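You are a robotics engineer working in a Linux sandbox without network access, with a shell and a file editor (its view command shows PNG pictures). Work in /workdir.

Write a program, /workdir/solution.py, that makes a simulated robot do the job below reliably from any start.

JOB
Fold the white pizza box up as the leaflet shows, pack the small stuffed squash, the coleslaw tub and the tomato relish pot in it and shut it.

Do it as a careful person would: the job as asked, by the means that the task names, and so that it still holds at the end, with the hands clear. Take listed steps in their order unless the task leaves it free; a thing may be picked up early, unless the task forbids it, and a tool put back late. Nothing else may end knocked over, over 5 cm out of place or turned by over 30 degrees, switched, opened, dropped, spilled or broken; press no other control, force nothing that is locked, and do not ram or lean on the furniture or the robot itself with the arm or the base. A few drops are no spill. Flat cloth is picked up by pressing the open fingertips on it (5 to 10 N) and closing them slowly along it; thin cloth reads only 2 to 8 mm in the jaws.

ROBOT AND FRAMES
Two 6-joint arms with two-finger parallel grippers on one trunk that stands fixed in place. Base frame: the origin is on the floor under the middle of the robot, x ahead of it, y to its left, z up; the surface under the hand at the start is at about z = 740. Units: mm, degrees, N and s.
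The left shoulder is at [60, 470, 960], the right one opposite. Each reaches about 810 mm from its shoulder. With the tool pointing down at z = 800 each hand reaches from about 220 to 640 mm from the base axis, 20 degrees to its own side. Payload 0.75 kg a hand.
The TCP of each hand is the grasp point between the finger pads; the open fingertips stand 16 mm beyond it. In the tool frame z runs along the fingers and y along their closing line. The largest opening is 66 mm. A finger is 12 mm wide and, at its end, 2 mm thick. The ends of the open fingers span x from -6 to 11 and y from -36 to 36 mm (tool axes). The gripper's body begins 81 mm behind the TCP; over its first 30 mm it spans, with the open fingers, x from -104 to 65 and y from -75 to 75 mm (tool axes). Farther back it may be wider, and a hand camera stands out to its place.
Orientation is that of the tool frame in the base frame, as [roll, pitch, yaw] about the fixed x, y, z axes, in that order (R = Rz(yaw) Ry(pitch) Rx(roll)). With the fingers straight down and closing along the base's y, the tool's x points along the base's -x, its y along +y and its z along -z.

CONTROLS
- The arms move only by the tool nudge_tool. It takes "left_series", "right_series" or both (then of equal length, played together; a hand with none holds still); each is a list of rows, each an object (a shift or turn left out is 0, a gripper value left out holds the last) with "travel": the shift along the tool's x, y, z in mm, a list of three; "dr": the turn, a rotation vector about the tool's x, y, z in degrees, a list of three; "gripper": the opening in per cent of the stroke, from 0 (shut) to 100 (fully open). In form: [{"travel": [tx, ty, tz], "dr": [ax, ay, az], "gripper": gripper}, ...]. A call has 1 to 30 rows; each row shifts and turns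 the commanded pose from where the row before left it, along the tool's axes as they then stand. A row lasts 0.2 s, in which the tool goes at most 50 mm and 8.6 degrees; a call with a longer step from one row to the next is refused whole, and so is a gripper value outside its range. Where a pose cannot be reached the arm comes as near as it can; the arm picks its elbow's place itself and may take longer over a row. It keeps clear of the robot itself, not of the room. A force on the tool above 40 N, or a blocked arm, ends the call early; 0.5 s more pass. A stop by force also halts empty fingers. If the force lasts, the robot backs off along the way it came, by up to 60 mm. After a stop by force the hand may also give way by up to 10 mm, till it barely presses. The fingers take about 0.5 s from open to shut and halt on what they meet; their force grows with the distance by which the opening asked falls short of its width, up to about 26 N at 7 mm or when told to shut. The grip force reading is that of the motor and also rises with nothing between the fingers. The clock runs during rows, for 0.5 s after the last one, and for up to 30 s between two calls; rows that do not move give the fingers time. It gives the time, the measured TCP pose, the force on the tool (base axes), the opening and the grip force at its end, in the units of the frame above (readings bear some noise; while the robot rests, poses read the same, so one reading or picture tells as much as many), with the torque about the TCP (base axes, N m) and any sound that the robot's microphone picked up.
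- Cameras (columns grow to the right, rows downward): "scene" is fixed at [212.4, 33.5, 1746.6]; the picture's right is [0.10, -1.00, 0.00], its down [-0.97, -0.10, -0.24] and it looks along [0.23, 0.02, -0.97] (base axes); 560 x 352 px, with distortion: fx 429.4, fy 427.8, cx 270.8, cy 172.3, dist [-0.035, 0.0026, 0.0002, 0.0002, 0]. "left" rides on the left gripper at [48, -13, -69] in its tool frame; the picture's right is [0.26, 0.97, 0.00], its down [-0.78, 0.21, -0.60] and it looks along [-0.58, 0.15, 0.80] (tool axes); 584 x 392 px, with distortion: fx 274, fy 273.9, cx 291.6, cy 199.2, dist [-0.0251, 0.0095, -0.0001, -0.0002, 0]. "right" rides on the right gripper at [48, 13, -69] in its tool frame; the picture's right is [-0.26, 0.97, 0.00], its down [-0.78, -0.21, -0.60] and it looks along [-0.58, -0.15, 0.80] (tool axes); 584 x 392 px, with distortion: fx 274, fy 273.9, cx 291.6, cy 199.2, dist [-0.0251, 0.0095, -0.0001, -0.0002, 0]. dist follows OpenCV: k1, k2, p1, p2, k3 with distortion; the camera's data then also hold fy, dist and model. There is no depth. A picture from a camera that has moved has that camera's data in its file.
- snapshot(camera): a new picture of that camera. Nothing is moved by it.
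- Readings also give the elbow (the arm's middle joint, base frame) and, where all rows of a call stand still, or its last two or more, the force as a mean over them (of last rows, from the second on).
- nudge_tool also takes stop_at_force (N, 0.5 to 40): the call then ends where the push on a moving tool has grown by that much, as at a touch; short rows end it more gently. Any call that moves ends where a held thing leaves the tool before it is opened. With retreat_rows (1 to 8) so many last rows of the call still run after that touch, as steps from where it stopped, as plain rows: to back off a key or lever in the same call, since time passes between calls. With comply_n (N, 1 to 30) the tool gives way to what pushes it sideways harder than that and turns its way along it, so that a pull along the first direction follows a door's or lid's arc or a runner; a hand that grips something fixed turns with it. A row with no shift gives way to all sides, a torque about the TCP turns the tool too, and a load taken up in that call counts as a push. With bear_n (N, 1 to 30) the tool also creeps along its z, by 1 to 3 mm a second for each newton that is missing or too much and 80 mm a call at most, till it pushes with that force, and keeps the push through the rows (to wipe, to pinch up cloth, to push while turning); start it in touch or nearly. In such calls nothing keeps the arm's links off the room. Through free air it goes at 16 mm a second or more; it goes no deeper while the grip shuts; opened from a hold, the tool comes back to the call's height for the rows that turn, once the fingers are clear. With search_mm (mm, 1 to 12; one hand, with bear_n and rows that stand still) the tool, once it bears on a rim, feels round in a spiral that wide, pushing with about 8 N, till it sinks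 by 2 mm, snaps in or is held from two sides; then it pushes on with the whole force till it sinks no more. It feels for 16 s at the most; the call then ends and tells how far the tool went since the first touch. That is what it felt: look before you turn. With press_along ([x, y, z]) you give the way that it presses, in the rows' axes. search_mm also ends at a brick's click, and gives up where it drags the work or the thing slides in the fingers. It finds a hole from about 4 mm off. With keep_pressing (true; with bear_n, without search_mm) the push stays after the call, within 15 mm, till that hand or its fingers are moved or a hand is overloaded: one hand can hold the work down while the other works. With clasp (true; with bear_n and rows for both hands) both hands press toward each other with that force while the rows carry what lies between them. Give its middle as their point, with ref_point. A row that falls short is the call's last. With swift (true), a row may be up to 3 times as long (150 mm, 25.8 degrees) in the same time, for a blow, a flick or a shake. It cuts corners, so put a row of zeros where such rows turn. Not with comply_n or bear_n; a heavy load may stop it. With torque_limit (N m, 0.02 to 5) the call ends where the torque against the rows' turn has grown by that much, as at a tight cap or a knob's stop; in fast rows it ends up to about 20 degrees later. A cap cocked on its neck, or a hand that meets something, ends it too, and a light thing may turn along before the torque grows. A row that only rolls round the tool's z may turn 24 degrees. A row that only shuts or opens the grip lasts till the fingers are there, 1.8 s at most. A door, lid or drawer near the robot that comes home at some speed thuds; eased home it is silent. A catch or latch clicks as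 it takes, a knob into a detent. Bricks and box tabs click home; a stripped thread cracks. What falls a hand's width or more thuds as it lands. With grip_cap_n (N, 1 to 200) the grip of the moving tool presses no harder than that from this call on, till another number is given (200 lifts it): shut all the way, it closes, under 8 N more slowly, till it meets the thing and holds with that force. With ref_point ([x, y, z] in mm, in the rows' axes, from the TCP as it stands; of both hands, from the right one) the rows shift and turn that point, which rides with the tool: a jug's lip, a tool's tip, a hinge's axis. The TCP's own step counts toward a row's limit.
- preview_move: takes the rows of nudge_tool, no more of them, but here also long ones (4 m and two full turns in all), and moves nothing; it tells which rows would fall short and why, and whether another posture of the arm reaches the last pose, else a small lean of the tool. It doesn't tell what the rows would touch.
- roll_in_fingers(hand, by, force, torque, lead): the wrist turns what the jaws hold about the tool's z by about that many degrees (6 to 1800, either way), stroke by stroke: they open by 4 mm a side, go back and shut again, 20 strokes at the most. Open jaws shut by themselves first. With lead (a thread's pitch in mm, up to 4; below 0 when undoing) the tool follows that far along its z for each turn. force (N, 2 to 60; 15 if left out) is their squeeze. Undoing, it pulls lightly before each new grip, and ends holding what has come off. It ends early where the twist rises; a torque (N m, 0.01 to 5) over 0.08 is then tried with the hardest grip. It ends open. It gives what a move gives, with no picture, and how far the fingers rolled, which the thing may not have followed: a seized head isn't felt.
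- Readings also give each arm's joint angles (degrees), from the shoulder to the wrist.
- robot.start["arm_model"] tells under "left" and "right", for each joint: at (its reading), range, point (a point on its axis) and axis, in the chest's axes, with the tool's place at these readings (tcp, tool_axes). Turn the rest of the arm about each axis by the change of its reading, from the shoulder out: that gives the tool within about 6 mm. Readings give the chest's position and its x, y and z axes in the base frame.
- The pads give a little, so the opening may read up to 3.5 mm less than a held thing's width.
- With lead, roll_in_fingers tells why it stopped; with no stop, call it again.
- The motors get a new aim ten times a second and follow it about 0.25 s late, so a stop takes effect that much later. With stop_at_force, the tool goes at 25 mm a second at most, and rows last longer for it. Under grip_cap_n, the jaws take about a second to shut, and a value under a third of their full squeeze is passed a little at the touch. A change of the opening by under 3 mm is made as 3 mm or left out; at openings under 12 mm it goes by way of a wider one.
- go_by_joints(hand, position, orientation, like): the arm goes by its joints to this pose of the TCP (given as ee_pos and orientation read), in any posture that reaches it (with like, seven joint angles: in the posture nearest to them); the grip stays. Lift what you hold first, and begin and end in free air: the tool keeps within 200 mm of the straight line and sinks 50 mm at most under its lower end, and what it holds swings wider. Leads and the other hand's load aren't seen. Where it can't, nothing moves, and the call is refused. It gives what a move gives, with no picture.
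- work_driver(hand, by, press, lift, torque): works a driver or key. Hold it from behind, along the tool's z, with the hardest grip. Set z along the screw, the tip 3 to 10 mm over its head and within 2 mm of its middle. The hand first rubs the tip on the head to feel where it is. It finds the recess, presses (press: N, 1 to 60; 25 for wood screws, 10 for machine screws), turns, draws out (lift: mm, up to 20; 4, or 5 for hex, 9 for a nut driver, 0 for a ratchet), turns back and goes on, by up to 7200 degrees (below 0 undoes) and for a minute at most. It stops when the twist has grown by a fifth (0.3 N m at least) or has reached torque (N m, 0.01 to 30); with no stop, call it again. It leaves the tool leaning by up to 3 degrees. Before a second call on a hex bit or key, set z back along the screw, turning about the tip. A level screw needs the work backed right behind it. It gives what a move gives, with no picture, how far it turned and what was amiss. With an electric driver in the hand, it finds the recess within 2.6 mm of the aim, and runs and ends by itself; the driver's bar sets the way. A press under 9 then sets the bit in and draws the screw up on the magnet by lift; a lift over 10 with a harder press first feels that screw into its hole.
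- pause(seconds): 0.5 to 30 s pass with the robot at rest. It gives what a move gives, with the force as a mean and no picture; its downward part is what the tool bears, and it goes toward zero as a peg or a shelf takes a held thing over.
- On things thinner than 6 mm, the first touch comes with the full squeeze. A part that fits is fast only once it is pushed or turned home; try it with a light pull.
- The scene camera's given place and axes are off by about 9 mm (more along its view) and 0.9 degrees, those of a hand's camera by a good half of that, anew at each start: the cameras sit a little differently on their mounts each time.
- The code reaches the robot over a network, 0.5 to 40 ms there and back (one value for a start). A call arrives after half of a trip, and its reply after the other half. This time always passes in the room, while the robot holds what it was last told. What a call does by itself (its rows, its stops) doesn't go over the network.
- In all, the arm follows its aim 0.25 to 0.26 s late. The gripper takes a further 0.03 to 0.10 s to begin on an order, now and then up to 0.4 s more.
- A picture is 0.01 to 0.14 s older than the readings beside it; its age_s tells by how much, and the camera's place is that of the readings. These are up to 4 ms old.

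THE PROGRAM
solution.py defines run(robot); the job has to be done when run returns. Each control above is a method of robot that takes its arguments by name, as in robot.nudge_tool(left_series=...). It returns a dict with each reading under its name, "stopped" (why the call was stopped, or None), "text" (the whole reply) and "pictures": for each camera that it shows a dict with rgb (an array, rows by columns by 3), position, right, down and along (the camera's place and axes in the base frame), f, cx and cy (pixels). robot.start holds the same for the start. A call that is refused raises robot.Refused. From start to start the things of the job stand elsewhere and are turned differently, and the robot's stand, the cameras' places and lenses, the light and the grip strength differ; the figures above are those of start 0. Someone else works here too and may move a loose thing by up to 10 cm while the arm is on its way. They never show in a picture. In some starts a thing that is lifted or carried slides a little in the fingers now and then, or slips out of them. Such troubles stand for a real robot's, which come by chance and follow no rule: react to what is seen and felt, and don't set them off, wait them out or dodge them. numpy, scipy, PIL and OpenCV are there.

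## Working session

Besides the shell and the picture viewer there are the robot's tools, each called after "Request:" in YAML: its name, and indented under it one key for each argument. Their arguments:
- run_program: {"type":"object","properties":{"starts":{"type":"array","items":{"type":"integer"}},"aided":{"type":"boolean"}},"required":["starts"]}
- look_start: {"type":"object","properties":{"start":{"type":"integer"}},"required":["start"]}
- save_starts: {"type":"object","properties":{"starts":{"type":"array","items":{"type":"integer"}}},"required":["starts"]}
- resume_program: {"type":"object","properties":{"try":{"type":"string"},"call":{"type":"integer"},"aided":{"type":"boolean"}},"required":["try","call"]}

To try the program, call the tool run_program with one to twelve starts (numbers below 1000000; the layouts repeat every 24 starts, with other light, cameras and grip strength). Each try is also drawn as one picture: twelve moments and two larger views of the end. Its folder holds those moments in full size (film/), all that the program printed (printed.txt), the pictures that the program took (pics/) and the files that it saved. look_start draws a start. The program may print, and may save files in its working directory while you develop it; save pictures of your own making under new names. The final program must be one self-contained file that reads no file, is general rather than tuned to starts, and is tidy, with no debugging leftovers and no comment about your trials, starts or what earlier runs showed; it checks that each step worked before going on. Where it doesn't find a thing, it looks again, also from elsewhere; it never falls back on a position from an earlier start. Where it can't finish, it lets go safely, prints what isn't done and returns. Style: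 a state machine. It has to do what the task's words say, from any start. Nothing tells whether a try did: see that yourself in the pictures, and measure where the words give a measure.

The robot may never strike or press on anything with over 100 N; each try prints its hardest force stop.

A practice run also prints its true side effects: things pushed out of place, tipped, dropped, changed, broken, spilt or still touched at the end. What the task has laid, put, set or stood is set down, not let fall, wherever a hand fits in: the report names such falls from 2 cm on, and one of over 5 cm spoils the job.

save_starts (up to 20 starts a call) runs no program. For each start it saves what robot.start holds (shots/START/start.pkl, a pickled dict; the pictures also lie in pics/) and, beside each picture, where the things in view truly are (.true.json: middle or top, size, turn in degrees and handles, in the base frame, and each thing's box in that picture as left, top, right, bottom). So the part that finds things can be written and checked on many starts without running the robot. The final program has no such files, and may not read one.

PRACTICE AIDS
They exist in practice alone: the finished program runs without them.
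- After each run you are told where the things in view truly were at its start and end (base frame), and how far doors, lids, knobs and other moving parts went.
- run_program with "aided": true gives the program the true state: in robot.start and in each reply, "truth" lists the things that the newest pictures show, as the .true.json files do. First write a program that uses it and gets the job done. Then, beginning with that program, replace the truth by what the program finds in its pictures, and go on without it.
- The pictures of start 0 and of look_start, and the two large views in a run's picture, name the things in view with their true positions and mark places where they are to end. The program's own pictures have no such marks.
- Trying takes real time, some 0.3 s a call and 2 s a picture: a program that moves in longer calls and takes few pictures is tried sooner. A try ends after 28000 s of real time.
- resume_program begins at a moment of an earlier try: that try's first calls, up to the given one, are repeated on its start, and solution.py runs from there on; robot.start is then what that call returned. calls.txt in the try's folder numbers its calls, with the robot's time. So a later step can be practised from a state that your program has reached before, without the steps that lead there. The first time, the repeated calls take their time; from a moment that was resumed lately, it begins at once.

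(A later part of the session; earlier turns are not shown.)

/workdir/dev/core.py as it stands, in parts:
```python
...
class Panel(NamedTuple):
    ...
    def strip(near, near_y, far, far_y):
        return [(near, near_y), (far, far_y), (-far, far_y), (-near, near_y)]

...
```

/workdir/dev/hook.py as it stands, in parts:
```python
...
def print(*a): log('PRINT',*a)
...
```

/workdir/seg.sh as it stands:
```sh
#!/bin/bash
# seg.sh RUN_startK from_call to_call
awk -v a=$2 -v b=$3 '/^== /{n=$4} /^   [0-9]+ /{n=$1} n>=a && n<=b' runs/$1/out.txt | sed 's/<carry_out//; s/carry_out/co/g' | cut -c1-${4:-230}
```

```bash
cd /workdir; grep -n "^== " runs/113_start139/out.txt | sed -n 14,52p | cut -c1-150; ./seg.sh 113_start139 326 395 170
```

```text
203:== turn_ears call 184 t 262 cpu 17 angles ns=85 fs=86 nfe=76 nbe=68
215:== turn_ears call 195 t 280 cpu 17 angles ns=85 fs=85 nfe=76 nbe=68 fbe=66
237:== turn_ears call 215 t 313 cpu 18 angles ns=85 fs=82 nfe=77 ffe=70 nbe=68 fbe=66
238:== crease_roll call 215 t 313 cpu 18 angles ns=85 fs=82 nfe=77 ffe=70 nbe=68 fbe=66
256:== crease_roll call 231 t 332 cpu 19 angles ns=86 fs=83 nfe=76 ffe=70 nbe=68 fbe=66 wt=15
274:== crease_roll call 247 t 348 cpu 20 angles ns=86 fs=83 nfe=76 ffe=70 nbe=68 fbe=66 wt=26
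289:== crease_roll call 260 t 369 cpu 20 angles ns=86 fs=83 nfe=76 ffe=70 nbe=68 fbe=66 wt=45
308:== crease_roll call 278 t 391 cpu 22 angles ns=86 fs=82 nfe=78 ffe=70 nbe=66 fbe=66 wt=80 iw=4
309:== raise_front call 278 t 391 cpu 22 angles ns=86 fs=82 nfe=78 ffe=70 nbe=66 fbe=66 wt=80 iw=4
326:== raise_front call 293 t 415 cpu 23 angles ns=77 fs=78 nfe=77 ffe=70 nbe=66 fbe=66 fw=19 wt=79
343:== raise_front call 308 t 432 cpu 24 angles ns=77 fs=74 nfe=77 ffe=70 nbe=66 fbe=65 fw=30 wt=80
344:== set_front call 308 t 432 cpu 24 angles ns=77 fs=74 nfe=77 ffe=70 nbe=66 fbe=65 fw=30 wt=80
364:== lock_front call 326 t 480 cpu 26 angles ns=85 fs=78 nfe=77 ffe=78 nbe=68 fbe=65 fw=49 wt=65
388:== raise_front call 347 t 514 cpu 29 angles ns=91 fs=85 nfe=80 ffe=80 nbe=66 fbe=66 fw=53 wt=77 iw=5
389:== set_front call 347 t 514 cpu 29 angles ns=91 fs=85 nfe=80 ffe=80 nbe=66 fbe=66 fw=53 wt=77 iw=5
410:== lock_front call 368 t 570 cpu 31 angles ns=85 fs=85 nfe=85 ffe=85 nbe=67 fbe=66 fw=50 wt=64 iw=4
432:== raise_front call 387 t 601 cpu 33 angles ns=89 fs=85 nfe=80 ffe=80 nbe=68 fbe=66 fw=53 wt=77 iw=5
433:== set_front call 387 t 601 cpu 33 angles ns=89 fs=85 nfe=80 ffe=80 nbe=68 fbe=66 fw=53 wt=77 iw=5
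454:== lock_front call 406 t 648 cpu 34 angles ns=84 fs=85 nfe=80 ffe=85 nbe=69 fbe=65 fw=49 wt=66 iw=6
480:== raise_front call 429 t 683 cpu 38 angles ns=90 fs=85 nfe=80 ffe=80 nbe=66 fbe=65 fw=53 wt=78 iw=5
481:== set_front call 429 t 683 cpu 38 angles ns=90 fs=85 nfe=80 ffe=80 nbe=66 fbe=65 fw=53 wt=78 iw=5
502:== lock_front call 450 t 738 cpu 40 angles ns=84 fs=85 nfe=80 ffe=80 nbe=67 fbe=65 fw=52 wt=67 iw=6
538:== raise_front call 483 t 794 cpu 44 angles ns=90 fs=85 nfe=80 ffe=80 nbe=67 fbe=66 fw=53 wt=78 iw=5
539:== set_front call 483 t 794 cpu 44 angles ns=90 fs=85 nfe=80 ffe=80 nbe=67 fbe=66 fw=53 wt=78 iw=5
560:== lock_front call 502 t 841 cpu 45 angles ns=86 fs=85 nfe=80 ffe=90 nbe=68 fbe=65 fw=50 wt=63
596:== raise_front call 535 t 897 cpu 49 angles ns=86 fs=85 nfe=80 ffe=80 nbe=65 fbe=65 fw=53 wt=79 iw=6
597:== set_front call 535 t 897 cpu 49 angles ns=86 fs=85 nfe=80 ffe=80 nbe=65 fbe=65 fw=53 wt=79 iw=6
617:== lock_front call 553 t 942 cpu 50 angles ns=86 fs=85 nfe=80 ffe=91 nbe=67 fbe=65 fw=50 wt=63 iw=4
651:== raise_front call 584 t 996 cpu 54 angles ns=90 fs=86 nfe=80 ffe=80 nbe=65 fbe=65 fw=51 wt=81 iw=5
652:== set_front call 584 t 996 cpu 54 angles ns=90 fs=86 nfe=80 ffe=80 nbe=65 fbe=65 fw=51 wt=81 iw=5
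672:== lock_front call 604 t 1051 cpu 55 angles ns=78 fs=84 nfe=80 ffe=80 nbe=65 fbe=65 fw=54 wt=69 iw=8
693:== raise_front call 622 t 1082 cpu 59 angles ns=90 fs=86 nfe=80 ffe=80 nbe=67 fbe=65 fw=55 wt=78 iw=5
694:== set_front call 622 t 1082 cpu 59 angles ns=90 fs=86 nfe=80 ffe=80 nbe=67 fbe=65 fw=55 wt=78 iw=5
717:== lock_front call 645 t 1151 cpu 62 angles ns=85 fs=82 nfe=79 ffe=75 nbe=65 fbe=65 fw=52 wt=60
742:== raise_front call 667 t 1187 cpu 65 angles ns=90 fs=85 nfe=80 ffe=80 nbe=65 fbe=65 fw=44 wt=80 iw=5
743:== set_front call 667 t 1187 cpu 65 angles ns=90 fs=85 nfe=80 ffe=80 nbe=65 fbe=65 fw=44 wt=80 iw=5
764:== lock_front call 688 t 1242 cpu 66 angles ns=86 fs=86 nfe=80 ffe=84 nbe=67 fbe=64 fw=50 wt=64 iw=4
784:== raise_front call 705 t 1270 cpu 69 angles ns=89 fs=85 nfe=80 ffe=80 nbe=67 fbe=65 fw=54 wt=79 iw=5
785:== set_front call 705 t 1270 cpu 69 angles ns=89 fs=85 nfe=80 ffe=80 nbe=67 fbe=65 fw=54 wt=79 iw=5
== lock_front call 326 t 480 cpu 26 angles ns=85 fs=78 nfe=77 ffe=78 nbe=68 fbe=65 fw=49 wt=65
 CARRY Slide [107.3 40.0 28.0] [412.2 -255.4] 11 -> [376.2 -175.4] 11
   327 travel:442<approach r e [-0.8 -0.1 -1.9] tip [106.0 37.1 86.1] F [-4.4 -1.7 0.5] op 65.6/0 box 413,-254 12
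  LOOK 71 right 30 0.71 blur 1.1 moved [0.0 0.5] -0.6 err [-1.1 -0.7] -1.5 rise 0.6 [-0.0 0.3] nfe 80(79)~0.7 iw 1(-0)~2.6 0.6s
   329 home_in:420<carry r e [-0.7 0.1 -0.1] tip [106.4 36.7 61.9] F [-1.6 -0.1 0.7] op 23.8/0 box 413,-254 12
   330 carry:1105<g r e [1.9 1.7 3.3] tip [109.2 38.2 31.3] F [0.8 -0.5 1.2] op 23.8/0 box 413,-254 12
   331 carry:1106<g r e [-0.3 1.9 2.6] tip [107.0 38.5 30.6] F [0.6 1.3 11.4] op 3.1/22 fs=83 ffe=80 fw=47 box 413,-254 12
   332 carry:1108<g r e [0.5 0.3 2.1] tip [102.8 38.9 31.1] F [-4.7 -3.2 1.8] op 2.0/22 fs=91 ffe=88 box 383,-176 13
   333 withdraw:1363<carry r e [-0.1 -0.2 -1.9] tip [102.0 38.3 86.1] F [2.1 1.0 -1.9] op 65.8/0 fs=86 ffe=84 box 383,-176 13
  LOOK 72 right FAILED box 383,-176 13
   335 travel:442<find r e [-2.1 0.6 1.5] tip [-81.2 -135.4 171.4] F [4.1 2.0 0.7] op 65.8/0 box 383,-176 13
  LOOK 73 right 128 0.78 blur 1.0 moved [6.9 -2.4] 0.9 err [0.3 -0.4] -1.0 rise 2.0 [-0.2 0.5] nfe 80(79)~2.4 iw -1(-0)~2.5 0.4s
 STEP Lock {'x': -10, 'finger': 1} margin 29 at [383.4 -176.3] 12 cpu 2.1
   337 travel:442<approach r e [-2.6 0.7 -3.6] tip [-10.0 123.7 111.4] F [-4.7 -4.7 0.8] op 65.8/0 box 383,-176 13
  LOOK 74 right 65 0.91 blur 1.8 moved [0.2 0.9] 0.2 err [0.5 0.5] -0.8 rise -0.7 [0.0 -0.2] 0.1s
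   339 home_in:420<push_up r e [2.7 -2.9 -4.6] tip [-5.4 117.9 65.9] F [4.3 4.5 -0.7] op 47.8/0 box 383,-176 13
   340 home_in:424<push_up r e [-0.7 -0.5 -5.1] tip [-8.4 120.3 65.5] F [3.2 3.9 -2.3] op 47.8/0 box 383,-176 13
   341 home_in:424<push_up r e [-0.8 0.9 -2.7] tip [-8.6 121.6 67.7] F [3.2 3.4 -2.4] op 47.8/0 box 383,-176 13
   342 push_up:1784 r e [-1.3 -3.0 1.3] tip [-10.6 70.6 59.3] F [3.3 4.6 0.2] op 47.8/0 nfe=96 ffe=88 fw=65 wt=95 iw=2 box 390,-206 13
   343 push_up:1786 r e [-1.6 -5.1 2.6] tip [-11.3 63.2 55.2] F [2.3 3.6 1.4] op 37.4/3 ns=85 nfe=105 ffe=96 fw=73 box 393,-218 13
   344 push_up:1787 r e [-1.6 -2.6 2.9] tip [-11.2 63.7 55.0] F [3.0 6.1 8.9] op 37.3/2 box 393,-219 13
   345 push_up:1789 r e [-0.7 -2.3 3.5] tip [-10.8 63.6 54.5] F [4.2 5.7 12.0] op 37.1/2 box 397,-235 13
   346 withdraw:1363<give_up r e [-1.8 -0.7 5.6] tip [-13.9 116.2 120.3] F [1.3 1.7 -2.4] op 66.0/0 nfe=84 ffe=84 fw=49 wt=84 box 400,-245 12
  LOOK 75 right 41 0.91 blur 2.3 moved [-0.4 -18.7] 0.1 err [-2.0 3.2] 0.3 rise -0.4 [-0.0 0.1] ns 91(86)~2.2 fs 85(86)~1.1 nfe 80(84)~6.0 ffe 80(84)~6.0 fw 53(49)~1.5 wt
== raise_front call 347 t 514 cpu 29 angles ns=91 fs=85 nfe=80 ffe=80 nbe=66 fbe=66 fw=53 wt=77 iw=5
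== set_front call 347 t 514 cpu 29 angles ns=91 fs=85 nfe=80 ffe=80 nbe=66 fbe=66 fw=53 wt=77 iw=5
 STEP WallStroke {'crease': 'fw', 'finger': 1, 'middle': array([-10.0, 86.6, 2.8])} margin 61 at [397.4 -242.3] 12 cpu 0.0
   348 travel:442<approach r e [-0.4 0.0 2.6] tip [-13.1 66.5 106.9] F [3.8 3.6 -1.1] op 66.0/0 box 400,-245 12
  LOOK 76 right 71 0.95 blur 1.7 moved [0.9 -2.1] -0.4 err [-1.1 1.1] -0.1 rise 1.1 [0.2 0.1] ns 91(86)~2.2 nfe 80(84)~6.0 ffe 80(84)~6.0 wt 78(84)~2.4 iw 5(2)~2.8 0.4s
   350 home_in:420<land r e [1.2 -0.3 4.8] tip [-9.7 53.0 13.4] F [-0.0 0.4 0.5] op 66.0/0 box 400,-245 12
   351 home_in:424<land r e [0.6 1.7 1.5] tip [-10.3 55.0 10.1] F [-1.9 -2.1 2.5] op 66.0/0 box 400,-245 12
   352 home_in:424<land r e [1.8 1.1 1.0] tip [-9.2 54.3 9.7] F [-1.3 0.1 0.7] op 66.0/0 box 400,-245 12
   353 touch:1378<land r e [-0.2 -0.5 -0.6] tip [-11.2 52.9 2.4] F [6.6 2.8 16.5] op 65.6/0 box 400,-245 12
  LOOK 77 right 12 0.92 blur 5.2 moved [0.7 -0.7] -0.1 err [-0.4 0.4] -0.1 rise -0.0 [0.1 0.1] ns 91(86)~2.2 nfe 80(84)~6.0 ffe 80(84)~6.0 wt 78(84)~2.4 0.2s
   355 load:1585<land r e [-1.0 -0.3 -0.3] tip [-11.2 52.9 2.6] F [4.4 4.8 29.1] op 65.2/0 box 400,-245 12
   356 bend:1603<bend r e [-0.9 -5.3 -0.6] tip [-11.0 52.8 2.5] F [4.9 2.9 19.8] op 52.1/1 nfe=85 ffe=86 fw=62 box 400,-245 12
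   357 bend:1607<bend r e [-1.9 -4.9 -0.7] tip [-9.9 53.2 2.6] F [1.4 1.3 22.4] op 47.6/1 fs=85 nfe=87 ffe=87 fw=73 box 399,-246 13
   358 bend:1610<bend r e [-2.0 -5.1 -1.2] tip [-9.9 53.1 2.4] F [2.3 -0.1 23.0] op 41.8/2 nfe=94 ffe=94 fw=85 wt=75 box 399,-246 13
   359 bend:1610<bend r e [-2.1 -1.5 -0.1] tip [-10.0 52.9 2.9] F [3.8 2.8 22.1] op 43.7/0 fw=87 wt=73 box 399,-246 13
   361 bend:1652 r e [-1.3 -1.6 0.5] tip [-9.5 52.7 3.4] F [-0.7 0.0 17.4] op 57.5/1 fs=87 nfe=89 ffe=89 fw=82 box 399,-246 13
   362 bend:1652 r e [-1.7 -1.6 -0.3] tip [-10.1 52.7 2.7] F [1.8 1.7 17.4] op 47.4/0 ns=87 fw=86 box 399,-246 13
   363 bend:1652 r e [-1.6 -0.1 -0.4] tip [-9.8 53.2 2.3] F [-1.0 0.8 21.4] op 38.9/5 fw=85 box 399,-246 13
   364 bend:1652 r e [-2.1 0.3 -0.1] tip [-10.1 53.3 2.6] F [0.1 0.1 21.7] op 36.8/9 wt=69 iw=-0 box 399,-246 13
   366 straighten:1638 r e [-2.2 -2.8 -0.9] tip [-10.1 52.8 2.4] F [-3.5 -2.6 19.3] op 66.0/0 nfe=85 ffe=84 fw=49 box 399,-248 13
   367 withdraw:1363 r e [-0.6 0.4 0.4] tip [-10.7 51.3 122.5] F [0.3 0.0 -3.3] op 65.9/0 box 400,-247 12
  LOOK 78 right 85 0.92 blur 1.1 moved [-0.1 -3.2] -0.2 err [-0.0 -0.9] -0.3 rise 1.2 [-0.2 0.2] ns 85(87)~2.6 fs 85(86)~0.6 nfe 85(85)~0.5 ffe 85(84)~1.4 fw 50(49)~0.6 w
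== lock_front call 368 t 570 cpu 31 angles ns=85 fs=85 nfe=85 ffe=85 nbe=67 fbe=66 fw=50 wt=64 iw=4
 CARRY Slide [103.7 40.0 28.0] [400.2 -247.9] 12 -> [388.2 -187.9] 12
   369 travel:442<approach r e [-2.4 -0.3 0.0] tip [101.4 38.2 88.0] F [1.0 0.8 2.3] op 65.9/0 box 400,-247 12
  LOOK 79 right 24 0.69 blur 1.3 moved [0.6 1.0] 0.1 err [0.5 0.1] -0.2 rise 0.8 [-0.0 0.1] wt 64(68)~2.3 iw 4(-0)~2.7 0.4s
   371 home_in:420<carry r e [-1.3 0.0 -3.8] tip [103.1 39.7 58.2] F [1.6 0.5 1.5] op 24.2/0 box 400,-247 12
   372 carry:1105<g r e [0.1 0.9 0.6] tip [104.5 40.6 28.6] F [-2.5 -1.0 1.1] op 24.2/0 box 400,-247 12
   373 carry:1106<g r e [0.1 1.1 -0.2] tip [103.4 41.0 27.8] F [-4.5 -2.3 3.6] op 2.2/22 fs=88 box 401,-247 12
   374 carry:1108<g r e [-0.7 2.7 3.6] tip [103.0 39.7 32.6] F [-5.3 -2.5 0.8] op 2.0/22 ffe=86 box 389,-187 13 z744 t1
   375 withdraw:1363<carry r e [0.2 2.3 2.1] tip [103.8 39.3 90.1] F [0.2 0.8 -1.6] op 66.0/0 fs=86 ffe=84 box 389,-187 13
  LOOK 80 right 24 0.70 blur 1.3 moved [1.9 1.3] 0.4 err [0.9 0.6] -0.9 rise -0.3 [-0.0 -0.1] wt 63(68)~2.3 iw 4(-0)~2.7 0.3s
 STEP Lock {'x': -10, 'finger': 1} margin 35 at [389.7 -186.2] 12 cpu 1.0
   377 travel:442<approach r e [0.6 1.8 -0.2] tip [-6.5 121.2 114.2] F [-4.3 -6.0 0.5] op 66.0/0 box 389,-187 13
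  LOOK 81 right 61 0.88 blur 1.8 moved [-0.8 -0.7] 0.2 err [0.1 -0.0] -0.7 rise -0.6 [0.0 -0.1] wt 63(68)~1.7 0.1s
   379 home_in:420<push_up r e [2.1 -1.4 -3.5] tip [-6.5 115.5 66.8] F [-2.5 -2.3 0.6] op 48.0/0 box 389,-187 13
   380 home_in:424<push_up r e [-0.6 2.6 1.7] tip [-9.1 119.6 72.0] F [0.1 -0.1 -2.9] op 48.0/0 box 389,-187 13
   381 home_in:424<push_up r e [-0.1 -3.8 -2.1] tip [-8.6 113.2 68.2] F [5.5 7.0 -1.3] op 48.0/0 box 389,-187 13
   382 push_up:1784 r e [0.2 -4.0 0.0] tip [-10.5 71.1 58.2] F [4.8 4.5 1.7] op 48.0/0 nfe=87 ffe=90 fw=62 wt=98 iw=2 box 398,-222 13
   383 push_up:1786 r e [-1.1 -4.5 1.6] tip [-10.7 66.5 54.1] F [1.6 3.5 2.1] op 36.6/2 nfe=94 ffe=96 fw=70 box 400,-235 13
   384 push_up:1787 r e [-1.4 -3.8 1.9] tip [-10.6 66.3 53.9] F [3.7 6.5 9.5] op 36.4/2 box 400,-237 13
   385 push_up:1789 r e [-2.0 -7.1 2.6] tip [-11.1 66.6 53.5] F [5.1 6.6 9.4] op 36.1/2 fs=88 box 404,-257 13
   386 withdraw:1363<give_up r e [-0.3 -2.4 -0.6] tip [-8.7 116.5 114.3] F [0.7 0.6 -1.7] op 65.8/0 fs=86 nfe=85 ffe=84 fw=49 wt=84 box 406,-266 13
  LOOK 82 right 37 0.93 blur 2.3 moved [-2.2 -21.8] 0.2 err [-1.9 1.9] -0.5 rise -0.2 [0.0 0.2] ns 89(88)~2.1 fs 85(86)~1.1 nfe 80(85)~6.0 ffe 80(84)~6.0 fw 53(49)~1.5 wt
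== raise_front call 387 t 601 cpu 33 angles ns=89 fs=85 nfe=80 ffe=80 nbe=68 fbe=66 fw=53 wt=77 iw=5
== set_front call 387 t 601 cpu 33 angles ns=89 fs=85 nfe=80 ffe=80 nbe=68 fbe=66 fw=53 wt=77 iw=5
 STEP WallStroke {'crease': 'fw', 'finger': 1, 'middle': array([-10.0, 86.6, 2.8])} margin 62 at [403.8 -264.6] 12 cpu 0.0
   388 travel:442<approach r e [-2.0 -3.8 3.6] tip [-13.6 61.6 107.7] F [4.0 2.8 -1.3] op 65.8/0 box 406,-266 13
  LOOK 83 right 74 0.95 blur 2.3 moved [1.1 -1.2] -0.2 err [-0.8 0.6] -0.8 rise 1.0 [0.1 0.1] nfe 80(85)~6.0 ffe 80(84)~6.0 wt 78(84)~2.4 iw 5(2)~2.8 0.4s
   390 home_in:420<land r e [1.1 3.4 3.9] tip [-8.9 56.2 12.6] F [0.6 0.1 0.9] op 65.8/0 box 406,-266 13
   391 home_in:424<land r e [0.1 0.6 1.1] tip [-9.6 53.4 9.7] F [0.4 0.8 1.4] op 65.8/0 box 406,-266 13
   392 touch:1378<land r e [-1.0 -0.7 -0.6] tip [-10.8 52.4 2.1] F [-0.3 1.0 17.8] op 65.3/0 box 406,-266 13
  LOOK 84 right 13 0.91 blur 2.6 moved [0.9 -0.7] -0.0 err [0.1 -0.1] -0.8 rise -0.0 [0.0 0.0] nfe 80(85)~6.0 ffe 80(84)~6.0 wt 78(84)~2.4 0.2s
   394 load:1585<land r e [-1.9 -0.6 -0.1] tip [-10.8 52.4 2.7] F [-0.7 3.2 26.4] op 64.8/0 box 406,-266 13
   395 bend:1603<bend r e [-1.7 -5.2 -0.3] tip [-10.8 52.1 2.6] F [0.8 1.2 27.0] op 52.6/1 ffe=86 fw=62 box 406,-266 13
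```

```bash
cd /workdir/dev; cat pu.py; python3 pu.py 112 113 | cut -c1-200; cd ..; ./seg.sh 113_start139 455 483 170 | grep -v "LOOK\|travel"
```

```text
# table of Lock attempts
import sys,glob,re
N='ns fs nfe ffe fw wt iw'.split()
for d in sorted(sum((glob.glob('../runs/%s_start*'%r) for r in sys.argv[1:]),[])):
    A=dict.fromkeys(N,0); cur=None
    def flush():
        if cur: print(d[8:].replace('start',''),*cur)
    for l in open(d+'/out.txt'):
        if l.startswith(' STEP Lock'): flush(); cur=[l.split("'finger': ")[1][:2].strip('}').rjust(2),' '.join('%d'%A[n] for n in N)]; last=''
        m=re.match(r'   \d+ (\w+):(\d+)(<\w+)? r e (\[.*?\]) tip \[(.*?)\] F \[(.*?)\] op (\S+)',l)
        if m:
            for n,v in re.findall(r' (\w+)=(-?\d+)',l):
                if n in A: A[n]=int(v)
            if cur and m.group(1)=='push_up': t=m.group(5).split(); cur.append('| %.0f,%.1f %d %d %d'%(float(t[1]),float(t[2]),A['fw'],A['wt'],A['iw']))
            elif cur and m.group(1) in('free_ears','seat') and last!=m.group(1): cur.append(m.group(1)[:4].upper()); last=m.group(1)
            elif cur and m.group(3)=='<give_up': cur.append('GIVEUP')
        if l.startswith('== '): flush(); cur=None
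112_120  1 74 86 74 84 49 63 -1 | 67,58.4 77 88 1 | 57,52.4 86 90 1 | 55,49.9 90 90 1 FREE SEAT
112_121  1 79 80 79 80 50 65 -1 | 62,59.7 72 91 2 | 59,53.9 81 91 2 | 52,49.0 89 91 2 FREE SEAT
112_122  1 77 87 76 84 46 61 -1 | 76,59.4 70 91 2 | 65,51.3 80 97 4 | 65,50.5 80 97 4 FREE SEAT
112_123  1 77 77 77 76 49 61 -1 | 65,60.3 74 88 2 | 55,53.7 84 88 2 | 54,52.4 86 90 2 | 60,49.7 80 95 8 FREE SEAT
112_124  1 78 86 77 83 46 62 -2 | 66,55.9 77 91 2 | 56,48.8 86 95 3 | 56,48.7 86 95 3 FREE SEAT
112_125  1 79 79 77 77 49 62 -2 | 63,58.0 74 89 2 | 53,51.9 84 91 2 | 52,49.7 86 92 2 FREE SEAT
112_126  1 79 77 77 77 49 61 0 | 72,60.8 69 90 2 | 58,53.9 83 90 2 | 56,51.8 86 92 2 | 62,50.7 79 96 7 FREE SEAT
112_127  1 77 86 76 83 46 65 -2 | 66,58.9 68 93 2 | 58,54.0 78 93 2 | 56,52.8 80 95 2 | 57,51.0 78 97 5 FREE SEAT
112_128  1 78 79 70 79 50 62 -2 | 67,58.3 75 90 2 | 60,51.7 82 94 2 | 57,48.9 86 94 2 FREE SEAT
112_129  1 80 80 80 80 51 64 -1 | 65,60.7 70 91 2 | 62,55.5 78 91 2 | 62,55.4 78 91 2 | 62,55.0 78 91 2 GIVEUP
112_129  1 85 86 83 84 51 66 -1 | 66,58.4 70 95 2 | 64,52.6 78 96 2 | 62,50.7 78 98 2 FREE SEAT
112_130  1 77 80 78 79 51 62 -2 | 67,56.4 80 88 2 | 61,50.3 86 92 2 | 59,48.0 89 92 3 FREE SEAT
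112_131  1 77 78 78 78 49 62 -2 | 76,59.2 69 92 2 | 64,52.1 82 94 2 | 60,49.3 86 94 2 FREE SEAT
113_127  1 79 86 79 84 50 65 -2 | 59,57.1 75 92 2 | 54,50.4 78 97 5 | 55,50.4 78 97 5 FREE SEAT
113_132  1 80 81 80 80 50 61 -2 | 69,60.7 70 90 2 | 61,53.8 81 90 2 | 56,50.4 86 93 2 FREE SEAT
113_133  1 77 87 78 86 48 65 -2 | 66,58.2 72 92 2 | 57,50.1 83 96 2 | 56,48.5 83 96 5 FREE SEAT
113_134  1 78 78 77 77 48 64 -2 | 69,59.7 70 91 2 | 62,54.1 80 92 2 | 58,51.1 85 92 2 | 64,50.2 77 97 7 FREE SEAT
113_135  1 86 76 83 76 46 63 -2 | 69,59.1 74 90 2 | 55,50.6 86 95 3 | 55,50.4 86 95 3 FREE SEAT
113_136  1 75 76 74 76 47 62 -2 | 71,61.1 69 90 2 | 59,53.6 82 92 2 | 55,50.9 86 93 2 FREE SEAT
113_137  1 77 77 76 76 48 60 -1 | 64,59.7 71 89 2 | 51,52.4 85 89 2 | 51,51.9 85 91 2 | 53,48.7 85 96 5 FREE SEAT
113_138  1 78 86 78 83 47 63 -2 | 70,57.7 69 93 2 | 61,50.5 79 98 2 | 61,49.6 79 98 5 FREE SEAT
113_139  1 81 86 79 84 47 66 -2 | 71,59.3 65 95 2 | 63,55.2 73 95 2 | 64,55.0 73 95 2 | 64,54.5 73 95 2 GIVEUP
113_139  1 87 86 85 84 49 69 0 | 71,58.2 62 98 2 | 66,54.1 70 98 2 | 66,53.9 70 98 2 | 67,53.5 70 98 2 GIVEUP
113_139  1 87 86 85 84 49 72 0 | 68,60.3 60 98 2 | 60,56.8 68 98 2 | 59,56.3 68 100 0 | 54,57.0 72 100 0 GIVEUP
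113_139  1 87 88 85 84 49 73 0 | 72,56.4 63 98 2 | 61,50.8 75 98 2 | 61,50.2 75 98 4 FREE GIVEUP
113_139  1 88 86 85 84 49 66 -1 | 73,57.6 62 98 2 | 64,51.6 74 98 2 | 64,51.3 74 98 4 | 63,50.6 74 98 6 FREE GIVEUP
113_139  1 88 86 85 84 48 67 1 | 71,57.8 62 97 4 | 64,51.6 75 97 4 | 64,50.7 75 97 6 FREE GIVEUP
113_139  1 88 87 85 84 52 74 4 | 65,59.7 62 96 4 | 60,57.1 68 96 4 | 60,56.8 68 96 4 | 57,56.8 72 98 1 GIVEUP
113_139  1 85 87 76 79 28 80 1 | 60,61.0 62 97 4 | 58,57.4 65 99 4 | 58,57.2 65 100 3 | 62,55.5 61 104 3 GIVEUP
113_139  1 86 86 85 84 50 67 0 | 70,58.3 61 97 4 | 67,53.8 70 97 4 | 66,53.9 70 97 4 | 67,53.3 70 97 4 GIVEUP
113_139  1 88 86 85 84 50 77 4 | 68,61.1 59 96 4 | 58,57.4 67 96 4 | 57,57.0 67 96 4 | 53,57.0 71 100 4 GIVEUP
113_139  1 88 86 84 84 50 67 2 | 68,56.1 65 97 4 | 62,50.7 75 97 6 | 63,50.7 75 97 6 FREE SEAT
113_140  1 77 76 76 75 48 61 -1 | 72,58.5 72 90 2 | 57,50.6 86 92 2 | 56,49.6 88 92 2 FREE SEAT
113_141  1 78 79 75 76 44 63 -2 | 70,58.2 72 91 2 | 53,49.9 88 91 2 | 53,49.4 88 92 2 FREE SEAT
113_142  1 86 77 83 77 47 63 -1 | 77,61.5 67 90 2 | 65,55.4 79 92 2 | 63,52.0 81 95 2 | 67,51.0 77 97 6 FREE GIVEUP
113_142  1 84 86 82 84 50 63 4 | 72,59.8 64 92 6 | 68,55.3 73 92 6 | 67,54.8 73 92 6 | 69,54.5 73 92 6 GIVEUP
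113_142  1 84 84 82 82 50 63 3 | 73,58.2 66 92 6 | 67,52.6 77 92 6 | 63,50.2 80 94 6 FREE SEAT
   455 home_in:424<carry r e [-2.0 0.4 -2.3] tip [104.4 37.9 59.7] F [0.6 -0.5 0.9] op 24.4/0 box 393,-243 14
   456 carry:1105<g r e [-1.1 -0.1 -0.3] tip [105.3 37.4 27.7] F [0.6 0.1 1.0] op 24.4/0 box 393,-243 14
   457 carry:1106<g r e [-1.6 -0.1 -0.9] tip [102.2 39.7 27.1] F [-4.2 -1.6 4.1] op 2.2/22 ffe=86 box 395,-243 13
   458 carry:1108<g r e [-1.7 3.9 2.2] tip [103.0 38.7 31.2] F [-4.4 -2.6 1.0] op 2.0/22 box 368,-179 14 z744 t1
   459 withdraw:1363<carry r e [-0.4 3.0 -1.3] tip [104.1 37.7 86.7] F [0.7 0.9 -1.7] op 65.5/0 ffe=84 box 368,-179 14
 STEP Lock {'x': -10, 'finger': 1} margin 43 at [369.6 -179.4] 14 cpu 2.8
   465 home_in:420<push_up r e [1.4 -2.9 0.7] tip [-8.6 111.0 70.2] F [-1.4 -0.7 0.2] op 47.5/0 box 368,-179 14
   466 home_in:424<push_up r e [-0.2 0.6 -1.0] tip [-9.8 114.5 68.3] F [1.0 1.2 0.6] op 47.5/0 box 368,-179 14
   467 push_up:1784 r e [-0.7 -2.0 -1.6] tip [-11.4 72.3 56.4] F [3.7 4.2 0.9] op 47.4/0 fs=86 nfe=89 ffe=91 fw=63 wt=98 iw=2 box 378,-216 14
   468 push_up:1786 r e [-0.6 -2.7 -2.0] tip [-10.2 61.4 50.8] F [1.6 4.0 1.7] op 38.8/6 ns=89 fs=89 nfe=102 ffe=104 fw=75 box 380,-224 15
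   469 push_up:1787 r e [-1.1 -1.1 -1.9] tip [-10.4 61.2 50.2] F [3.3 6.0 10.0] op 38.4/4 iw=4 box 380,-225 15
   470 roll_over:1802 r e [-0.8 -2.2 6.1] tip [-10.2 60.0 48.5] F [-1.6 1.9 26.9] op 38.4/4 nfe=103 ffe=105 wt=95 iw=11 box 380,-225 15
   471 free_ears:1813 r e [-2.8 -1.6 -1.6] tip [-11.9 60.2 48.7] F [2.2 4.2 6.2] op 38.2/4 nfe=98 ffe=96 fw=77 iw=9 box 381,-235 14
   472 free_ears:1819 r e [-2.1 -3.7 0.1] tip [-11.5 59.8 49.2] F [1.6 2.5 8.0] op 41.4/0 nfe=96 ffe=94 box 382,-238 14
   473 free_ears:1820 r e [-1.2 -3.9 -0.4] tip [-11.2 58.5 48.4] F [-4.9 -0.1 15.4] op 33.1/0 nfe=94 ffe=91 iw=12 box 382,-237 14
   474 free_ears:1824 r e [-1.4 -4.8 -0.5] tip [-10.1 91.3 49.4] F [-5.8 6.0 20.6] op 34.0/2 nfe=89 ffe=89 wt=100 iw=-0 box 383,-244 14
   475 free_ears:1824 r e [1.0 -8.2 0.1] tip [-9.8 87.8 50.1] F [-6.1 3.3 21.0] op 20.4/0 fw=82 box 386,-248 14
   476 free_ears:1827 r e [0.9 -10.1 0.3] tip [-9.7 85.8 50.0] F [-1.7 1.0 12.8] op 20.6/0 wt=94 iw=10 box 386,-248 14
   477 step_off:1835<free_ears r e [5.1 -3.7 1.1] tip [-8.8 64.3 47.9] F [-2.4 0.6 12.8] op 19.4/0 box 390,-250 14
   478 step_off:1837<free_ears r e [6.4 -7.3 1.5] tip [-9.2 64.0 48.2] F [-1.4 -1.6 6.3] op 46.9/0 box 392,-253 14
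   479 step_off:1838<free_ears r e [7.3 -11.9 -0.3] tip [-9.2 65.2 46.4] F [-7.4 -6.1 16.8] op 49.6/4 iw=14 box 392,-253 14
   480 step_off:1839<free_ears r e [7.6 -6.9 0.8] tip [-9.4 64.6 47.2] F [4.4 2.0 8.0] op 36.8/1 iw=11 box 392,-248 14
   481 roll_over:1802 r e [6.5 -1.2 5.4] tip [-9.5 64.1 47.0] F [7.8 3.1 13.3] op 36.5/1 box 392,-248 14
   482 withdraw:1363<give_up r e [-0.9 6.1 -4.4] tip [-11.0 112.8 110.3] F [-0.3 0.7 -2.3] op 65.9/0 ns=88 fs=86 nfe=85 ffe=84 fw=49 wt=84 iw=2 box 386,-249 14
== raise_front call 483 t 794 cpu 44 angles ns=90 fs=85 nfe=80 ffe=80 nbe=67 fbe=66 fw=53 wt=78 iw=5
== set_front call 483 t 794 cpu 44 angles ns=90 fs=85 nfe=80 ffe=80 nbe=67 fbe=66 fw=53 wt=78 iw=5
 STEP WallStroke {'crease': 'fw', 'finger': 1, 'middle': array([-10.0, 86.6, 2.8])} margin 59 at [384.1 -247.5] 14 cpu 0.0
```

```bash
cd /workdir/dev; cat > pw.py <<'E'
# table of set_front strokes
import sys,glob,re
N='ns fs nfe ffe fw wt iw'.split()
for d in sorted(sum((glob.glob('../runs/%s_start*'%r) for r in sys.argv[1:]),[])):
    A=dict.fromkeys(N,0); cur=None; st=''
    def flush():
        if cur: print(d[8:].replace('start',''),*cur)
    for l in open(d+'/out.txt'):
        if l.startswith('== '): flush(); cur=None; st=l.split()[1]
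        if l.startswith(' STEP WallStroke') and st=='set_front': cur=[l.split("'finger': ")[1][:2].strip('},').rjust(2),'%d %d'%(A['fw'],A['wt'])]; k=0
        m=re.match(r'   \d+ (\w+):(\d+)(<\w+)? r e (\[.*?\]) tip \[(.*?)\] F \[(.*?)\] op (\S+)',l)
        if m:
            for n,v in re.findall(r' (\w+)=(-?\d+)',l):
                if n in A: A[n]=int(v)
            t=m.group(5).split()
            if cur and m.group(1)=='load': cur.append('in%.0f'%(86.6-float(t[1])))
            if cur and m.group(1)=='bend' and not m.group(3): cur.append('| %.0f %s %d %d'%(86.6-float(t[1]),m.group(7),A['fw'],A['wt']))
            if cur and m.group(1)=='withdraw': cur.append('|| %d %d %d'%(A['fw'],A['wt'],A['iw']))
E
python3 pw.py 112 113 | cut -c1-200
```

```text
112_120  1 23 80 in15 || 49 63 -1
112_121  1 30 82 in23 || 50 65 -1
112_122  1 30 77 in18 || 48 61 -1
112_123  1 29 75 in22 || 49 61 -1
112_124  1 28 78 in20 || 49 62 -2
112_125  1 32 73 in26 || 49 62 -2
112_126  1 25 77 in19 || 49 61 0
112_127  1 30 78 in27 || 48 65 -2
112_128  1 31 78 in22 || 50 62 -2
112_129  1 29 82 in19 || 51 64 -1
112_129  1 51 82 in33 || 51 66 -1
112_130  1 28 76 in17 || 51 62 -2
112_131  1 27 78 in15 || 49 62 -2
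113_127  1 31 78 in25 || 50 65 -2
113_132  1 33 76 in23 || 50 61 -2
113_133  1 25 78 in22 || 50 65 -2
113_134  1 28 81 in21 || 48 64 -2
113_135  1 28 78 in21 || 49 63 -2
113_136  1 29 79 in19 || 47 62 -2
113_137  1 30 76 in27 || 48 60 -1
113_138  1 32 76 in22 || 48 63 -2
113_139  1 29 81 in23 || 48 66 -2
113_139  1 49 84 in34 || 49 69 0
113_139  1 49 84 in34 || 49 72 0
113_139  1 49 84 in34 || 49 73 0
113_139  1 49 84 in34 || 49 66 -1
113_139  1 49 84 in34 || 49 67 1
113_139  1 49 84 in37 || 52 74 4
113_139  1 52 84 in35 || 28 80 1
113_139  1 41 84 in28 || 50 67 0
113_139  1 50 84 in34 || 50 77 4
113_139  1 50 84 in34 || 50 67 2
113_140  1 30 77 in18 || 48 61 -1
113_141  1 24 78 in21 || 48 63 -2
113_142  1 25 76 in16 || 49 63 -1
113_142  1 50 80 in30 || 50 63 4
113_142  1 50 80 in29 || 50 63 3
```

```bash
cd /workdir/dev; sed -i "s/m.group(1)=='bend' and not m.group(3)/m.group(1)=='bend' and m.group(2)=='1652'/; s/m.group(2)=='1652'/(not m.group(3) or m.group(3)!='<bend')/" pw.py; python3 pw.py 112 113 | cut -c1-200
```

```text
112_120  1 23 80 in15 | 15 43.3/0 82 62 | 14 32.9/0 85 60 | 14 22.3/1 85 49 | 14 22.0/12 83 49 || 49 63 -1
112_121  1 30 82 in23 | 22 44.9/0 85 63 | 22 34.5/0 87 63 | 21 23.3/3 87 48 | 21 23.1/6 85 48 || 50 65 -1
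112_122  1 30 77 in18 | 12 47.4/3 76 63 | 12 36.8/0 80 63 | 12 25.3/1 82 56 | 12 22.7/5 82 51 || 48 61 -1
112_123  1 29 75 in22 | 17 46.6/3 76 63 | 17 36.5/0 79 63 | 16 24.5/2 81 55 | 16 22.3/4 81 51 || 49 61 -1
112_124  1 28 78 in20 | 17 46.2/0 80 61 | 17 35.3/0 84 61 | 17 23.9/1 85 51 | 17 22.9/7 83 51 || 49 62 -2
112_125  1 32 73 in26 | 26 47.4/0 83 58 | 25 37.5/0 85 58 | 26 25.8/2 87 51 | 17 21.0/20 80 49 || 49 62 -2
112_126  1 25 77 in19 | 19 45.4/2 81 62 | 18 35.3/0 83 60 | 18 22.4/3 87 48 | 17 22.4/10 83 50 || 49 61 0
112_127  1 30 78 in27 | 23 50.1/6 77 66 | 22 37.5/0 82 64 | 22 25.5/2 84 54 | 22 23.2/2 84 49 || 48 65 -2
112_128  1 31 78 in22 | 22 47.6/0 84 61 | 21 37.5/0 87 60 | 21 26.2/2 87 51 | 14 21.6/15 83 48 || 50 62 -2
112_129  1 29 82 in19 | 20 43.7/0 86 63 | 19 35.3/0 86 63 | 19 24.1/1 86 50 | 18 22.7/6 86 47 || 51 64 -1
112_129  1 51 82 in33 | 32 60.8/0 79 72 | 32 49.0/0 85 72 | 31 40.0/0 85 72 | 31 36.7/0 85 66 || 51 66 -1
112_130  1 28 76 in17 | 15 46.0/0 85 59 | 15 37.8/0 85 59 | 13 25.5/0 85 50 | 13 23.0/2 85 48 || 51 62 -2
112_131  1 27 78 in15 | 13 45.8/0 80 62 | 13 36.0/0 82 60 | 13 24.5/1 84 52 | 13 22.8/7 84 49 || 49 62 -2
113_127  1 31 78 in25 | 24 45.1/0 83 62 | 24 34.2/0 87 62 | 24 23.0/3 87 47 | 24 22.7/8 85 47 || 50 65 -2
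113_132  1 33 76 in23 | 24 49.8/0 82 61 | 23 38.4/0 87 61 | 23 26.6/2 89 51 | 23 26.0/4 86 51 || 50 61 -2
113_133  1 25 78 in22 | 22 46.7/0 83 62 | 22 34.2/0 88 60 | 22 24.0/2 88 49 | 22 23.0/9 86 49 || 50 65 -2
113_134  1 28 81 in21 | 20 47.2/0 82 64 | 20 37.4/0 84 61 | 20 26.1/2 84 54 | 20 23.4/4 84 48 || 48 64 -2
113_135  1 28 78 in21 | 18 46.2/3 77 61 | 16 34.4/1 82 61 | 16 23.3/2 82 53 | 16 22.3/10 82 52 || 49 63 -2
113_136  1 29 79 in19 | 16 44.6/0 80 61 | 16 32.2/0 84 59 | 16 22.5/0 84 51 | 17 22.1/11 82 51 || 47 62 -2
113_137  1 30 76 in27 | 24 47.2/0 78 61 | 23 37.0/0 81 61 | 23 24.6/3 84 53 | 23 22.7/4 84 49 || 48 60 -1
113_138  1 32 76 in22 | 20 48.0/4 80 64 | 20 35.4/0 86 61 | 19 25.5/1 86 53 | 19 22.8/4 86 47 || 48 63 -2
113_139  1 29 81 in23 | 22 48.2/3 79 68 | 21 37.3/0 84 66 | 21 27.1/4 84 56 | 21 23.4/3 85 48 || 48 66 -2
113_139  1 49 84 in34 | 34 57.5/1 82 73 | 34 47.4/0 86 73 | 33 38.9/5 85 73 | 33 36.8/9 85 69 || 49 69 0
113_139  1 49 84 in34 | 27 56.2/0 74 75 | 26 47.3/0 77 75 | 26 37.2/0 77 75 | 26 35.2/2 77 72 || 49 72 0
113_139  1 49 84 in34 | 34 58.0/1 82 75 | 33 47.9/0 86 75 | 33 39.4/6 84 75 | 33 38.6/13 82 75 || 49 73 0
113_139  1 49 84 in34 | 30 56.4/0 79 74 | 30 47.5/0 82 74 | 30 38.9/2 82 74 | 29 35.8/0 82 66 || 49 66 -1
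113_139  1 49 84 in34 | 29 56.5/0 78 74 | 28 47.5/0 80 74 | 29 38.6/1 80 62 || 49 67 1
113_139  1 49 84 in37 | 24 59.5/0 66 74 | 19 54.5/6 55 74 | 18 38.9/0 67 74 | 18 38.9/0 64 74 || 52 74 4
113_139  1 52 84 in35 | 21 59.8/0 60 75 | 9 54.2/8 36 77 | 4 51.4/12 21 80 | 4 51.5/12 17 80 || 28 80 1
113_139  1 41 84 in28 | 29 52.2/0 83 72 | 28 41.6/0 87 72 | 28 30.6/3 87 57 | 28 29.8/2 87 54 || 50 67 0
113_139  1 50 84 in34 | 34 56.8/0 84 74 | 34 47.8/0 86 74 | 33 40.1/9 84 74 | 34 40.2/13 80 77 || 50 77 4
113_139  1 50 84 in34 | 30 55.6/0 80 75 | 29 46.8/0 82 75 | 29 38.3/3 82 75 | 29 37.3/11 78 73 || 50 67 2
113_140  1 30 77 in18 | 16 46.5/0 78 64 | 15 36.5/0 80 62 | 15 24.8/2 82 55 | 15 22.6/6 82 50 || 48 61 -1
113_141  1 24 78 in21 | 20 47.6/0 79 59 | 19 35.6/2 83 58 | 19 23.4/2 85 50 | 19 22.8/9 83 50 || 48 63 -2
113_142  1 25 76 in16 | 16 45.6/0 82 61 | 16 35.0/0 86 61 | 16 24.8/2 86 50 | 16 23.5/10 86 49 || 49 63 -1
113_142  1 50 80 in30 | 31 63.9/0 73 70 | 30 52.4/0 81 70 | 30 40.8/2 84 70 | 30 37.4/3 84 63 || 50 63 4
113_142  1 50 80 in29 | 29 58.5/0 81 69 | 28 48.6/0 83 69 | 28 39.4/8 83 69 | 27 36.0/0 83 60 || 50 63 3
```

```bash
cd /workdir; cd dev; python3 pu.py 09 10 11 2>/dev/null | head -0; python3 pu.py 099 100 101 102 103 104 105 106 107 108 109 110 111 | cut -c1-150 | awk '{print}' | grep -v "FREE SEAT$" | head -40
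```

```text
099_23  1 78 87 77 85 47 59 -1 | 65,57.1 78 89 2 | 52,48.7 89 93 4 | 52,48.5 89 93 4 FREE GIVEUP
099_23  1 85 88 82 85 49 63 16 | 60,56.8 70 83 19 | 60,48.1 78 87 22 | 60,45.7 78 84 29 FREE GIVEUP
099_23  1 85 87 83 86 49 67 19 | 58,55.0 72 82 19 | 61,48.2 77 87 23 | 60,46.9 77 84 28 FREE GIVEUP
099_23  1 85 87 83 84 49 69 20 | 57,56.0 72 81 20 | 61,48.5 78 86 23 | 61,46.3 78 86 27 SEAT
099_33  1 78 79 79 79 50 60 -2 | 68,59.4 72 88 2 | 60,53.5 82 88 2 | 57,51.1 87 88 2 | 58,46.8 84 96 6 SEAT
099_6  1 78 78 78 78 49 62 -2 | 67,57.2 77 90 2 | 53,49.2 88 93 4 | 53,49.0 88 93 4 FREE GIVEUPTraceback (most recent call last):
  File "/workdir/dev/pu.py", line 8, in <module>
    for l in open(d+'/out.txt'):
             ~~~~^^^^^^^^^^^^^^
FileNotFoundError: [Errno 2] No such file or directory: '../runs/100_start48/out.txt'
```

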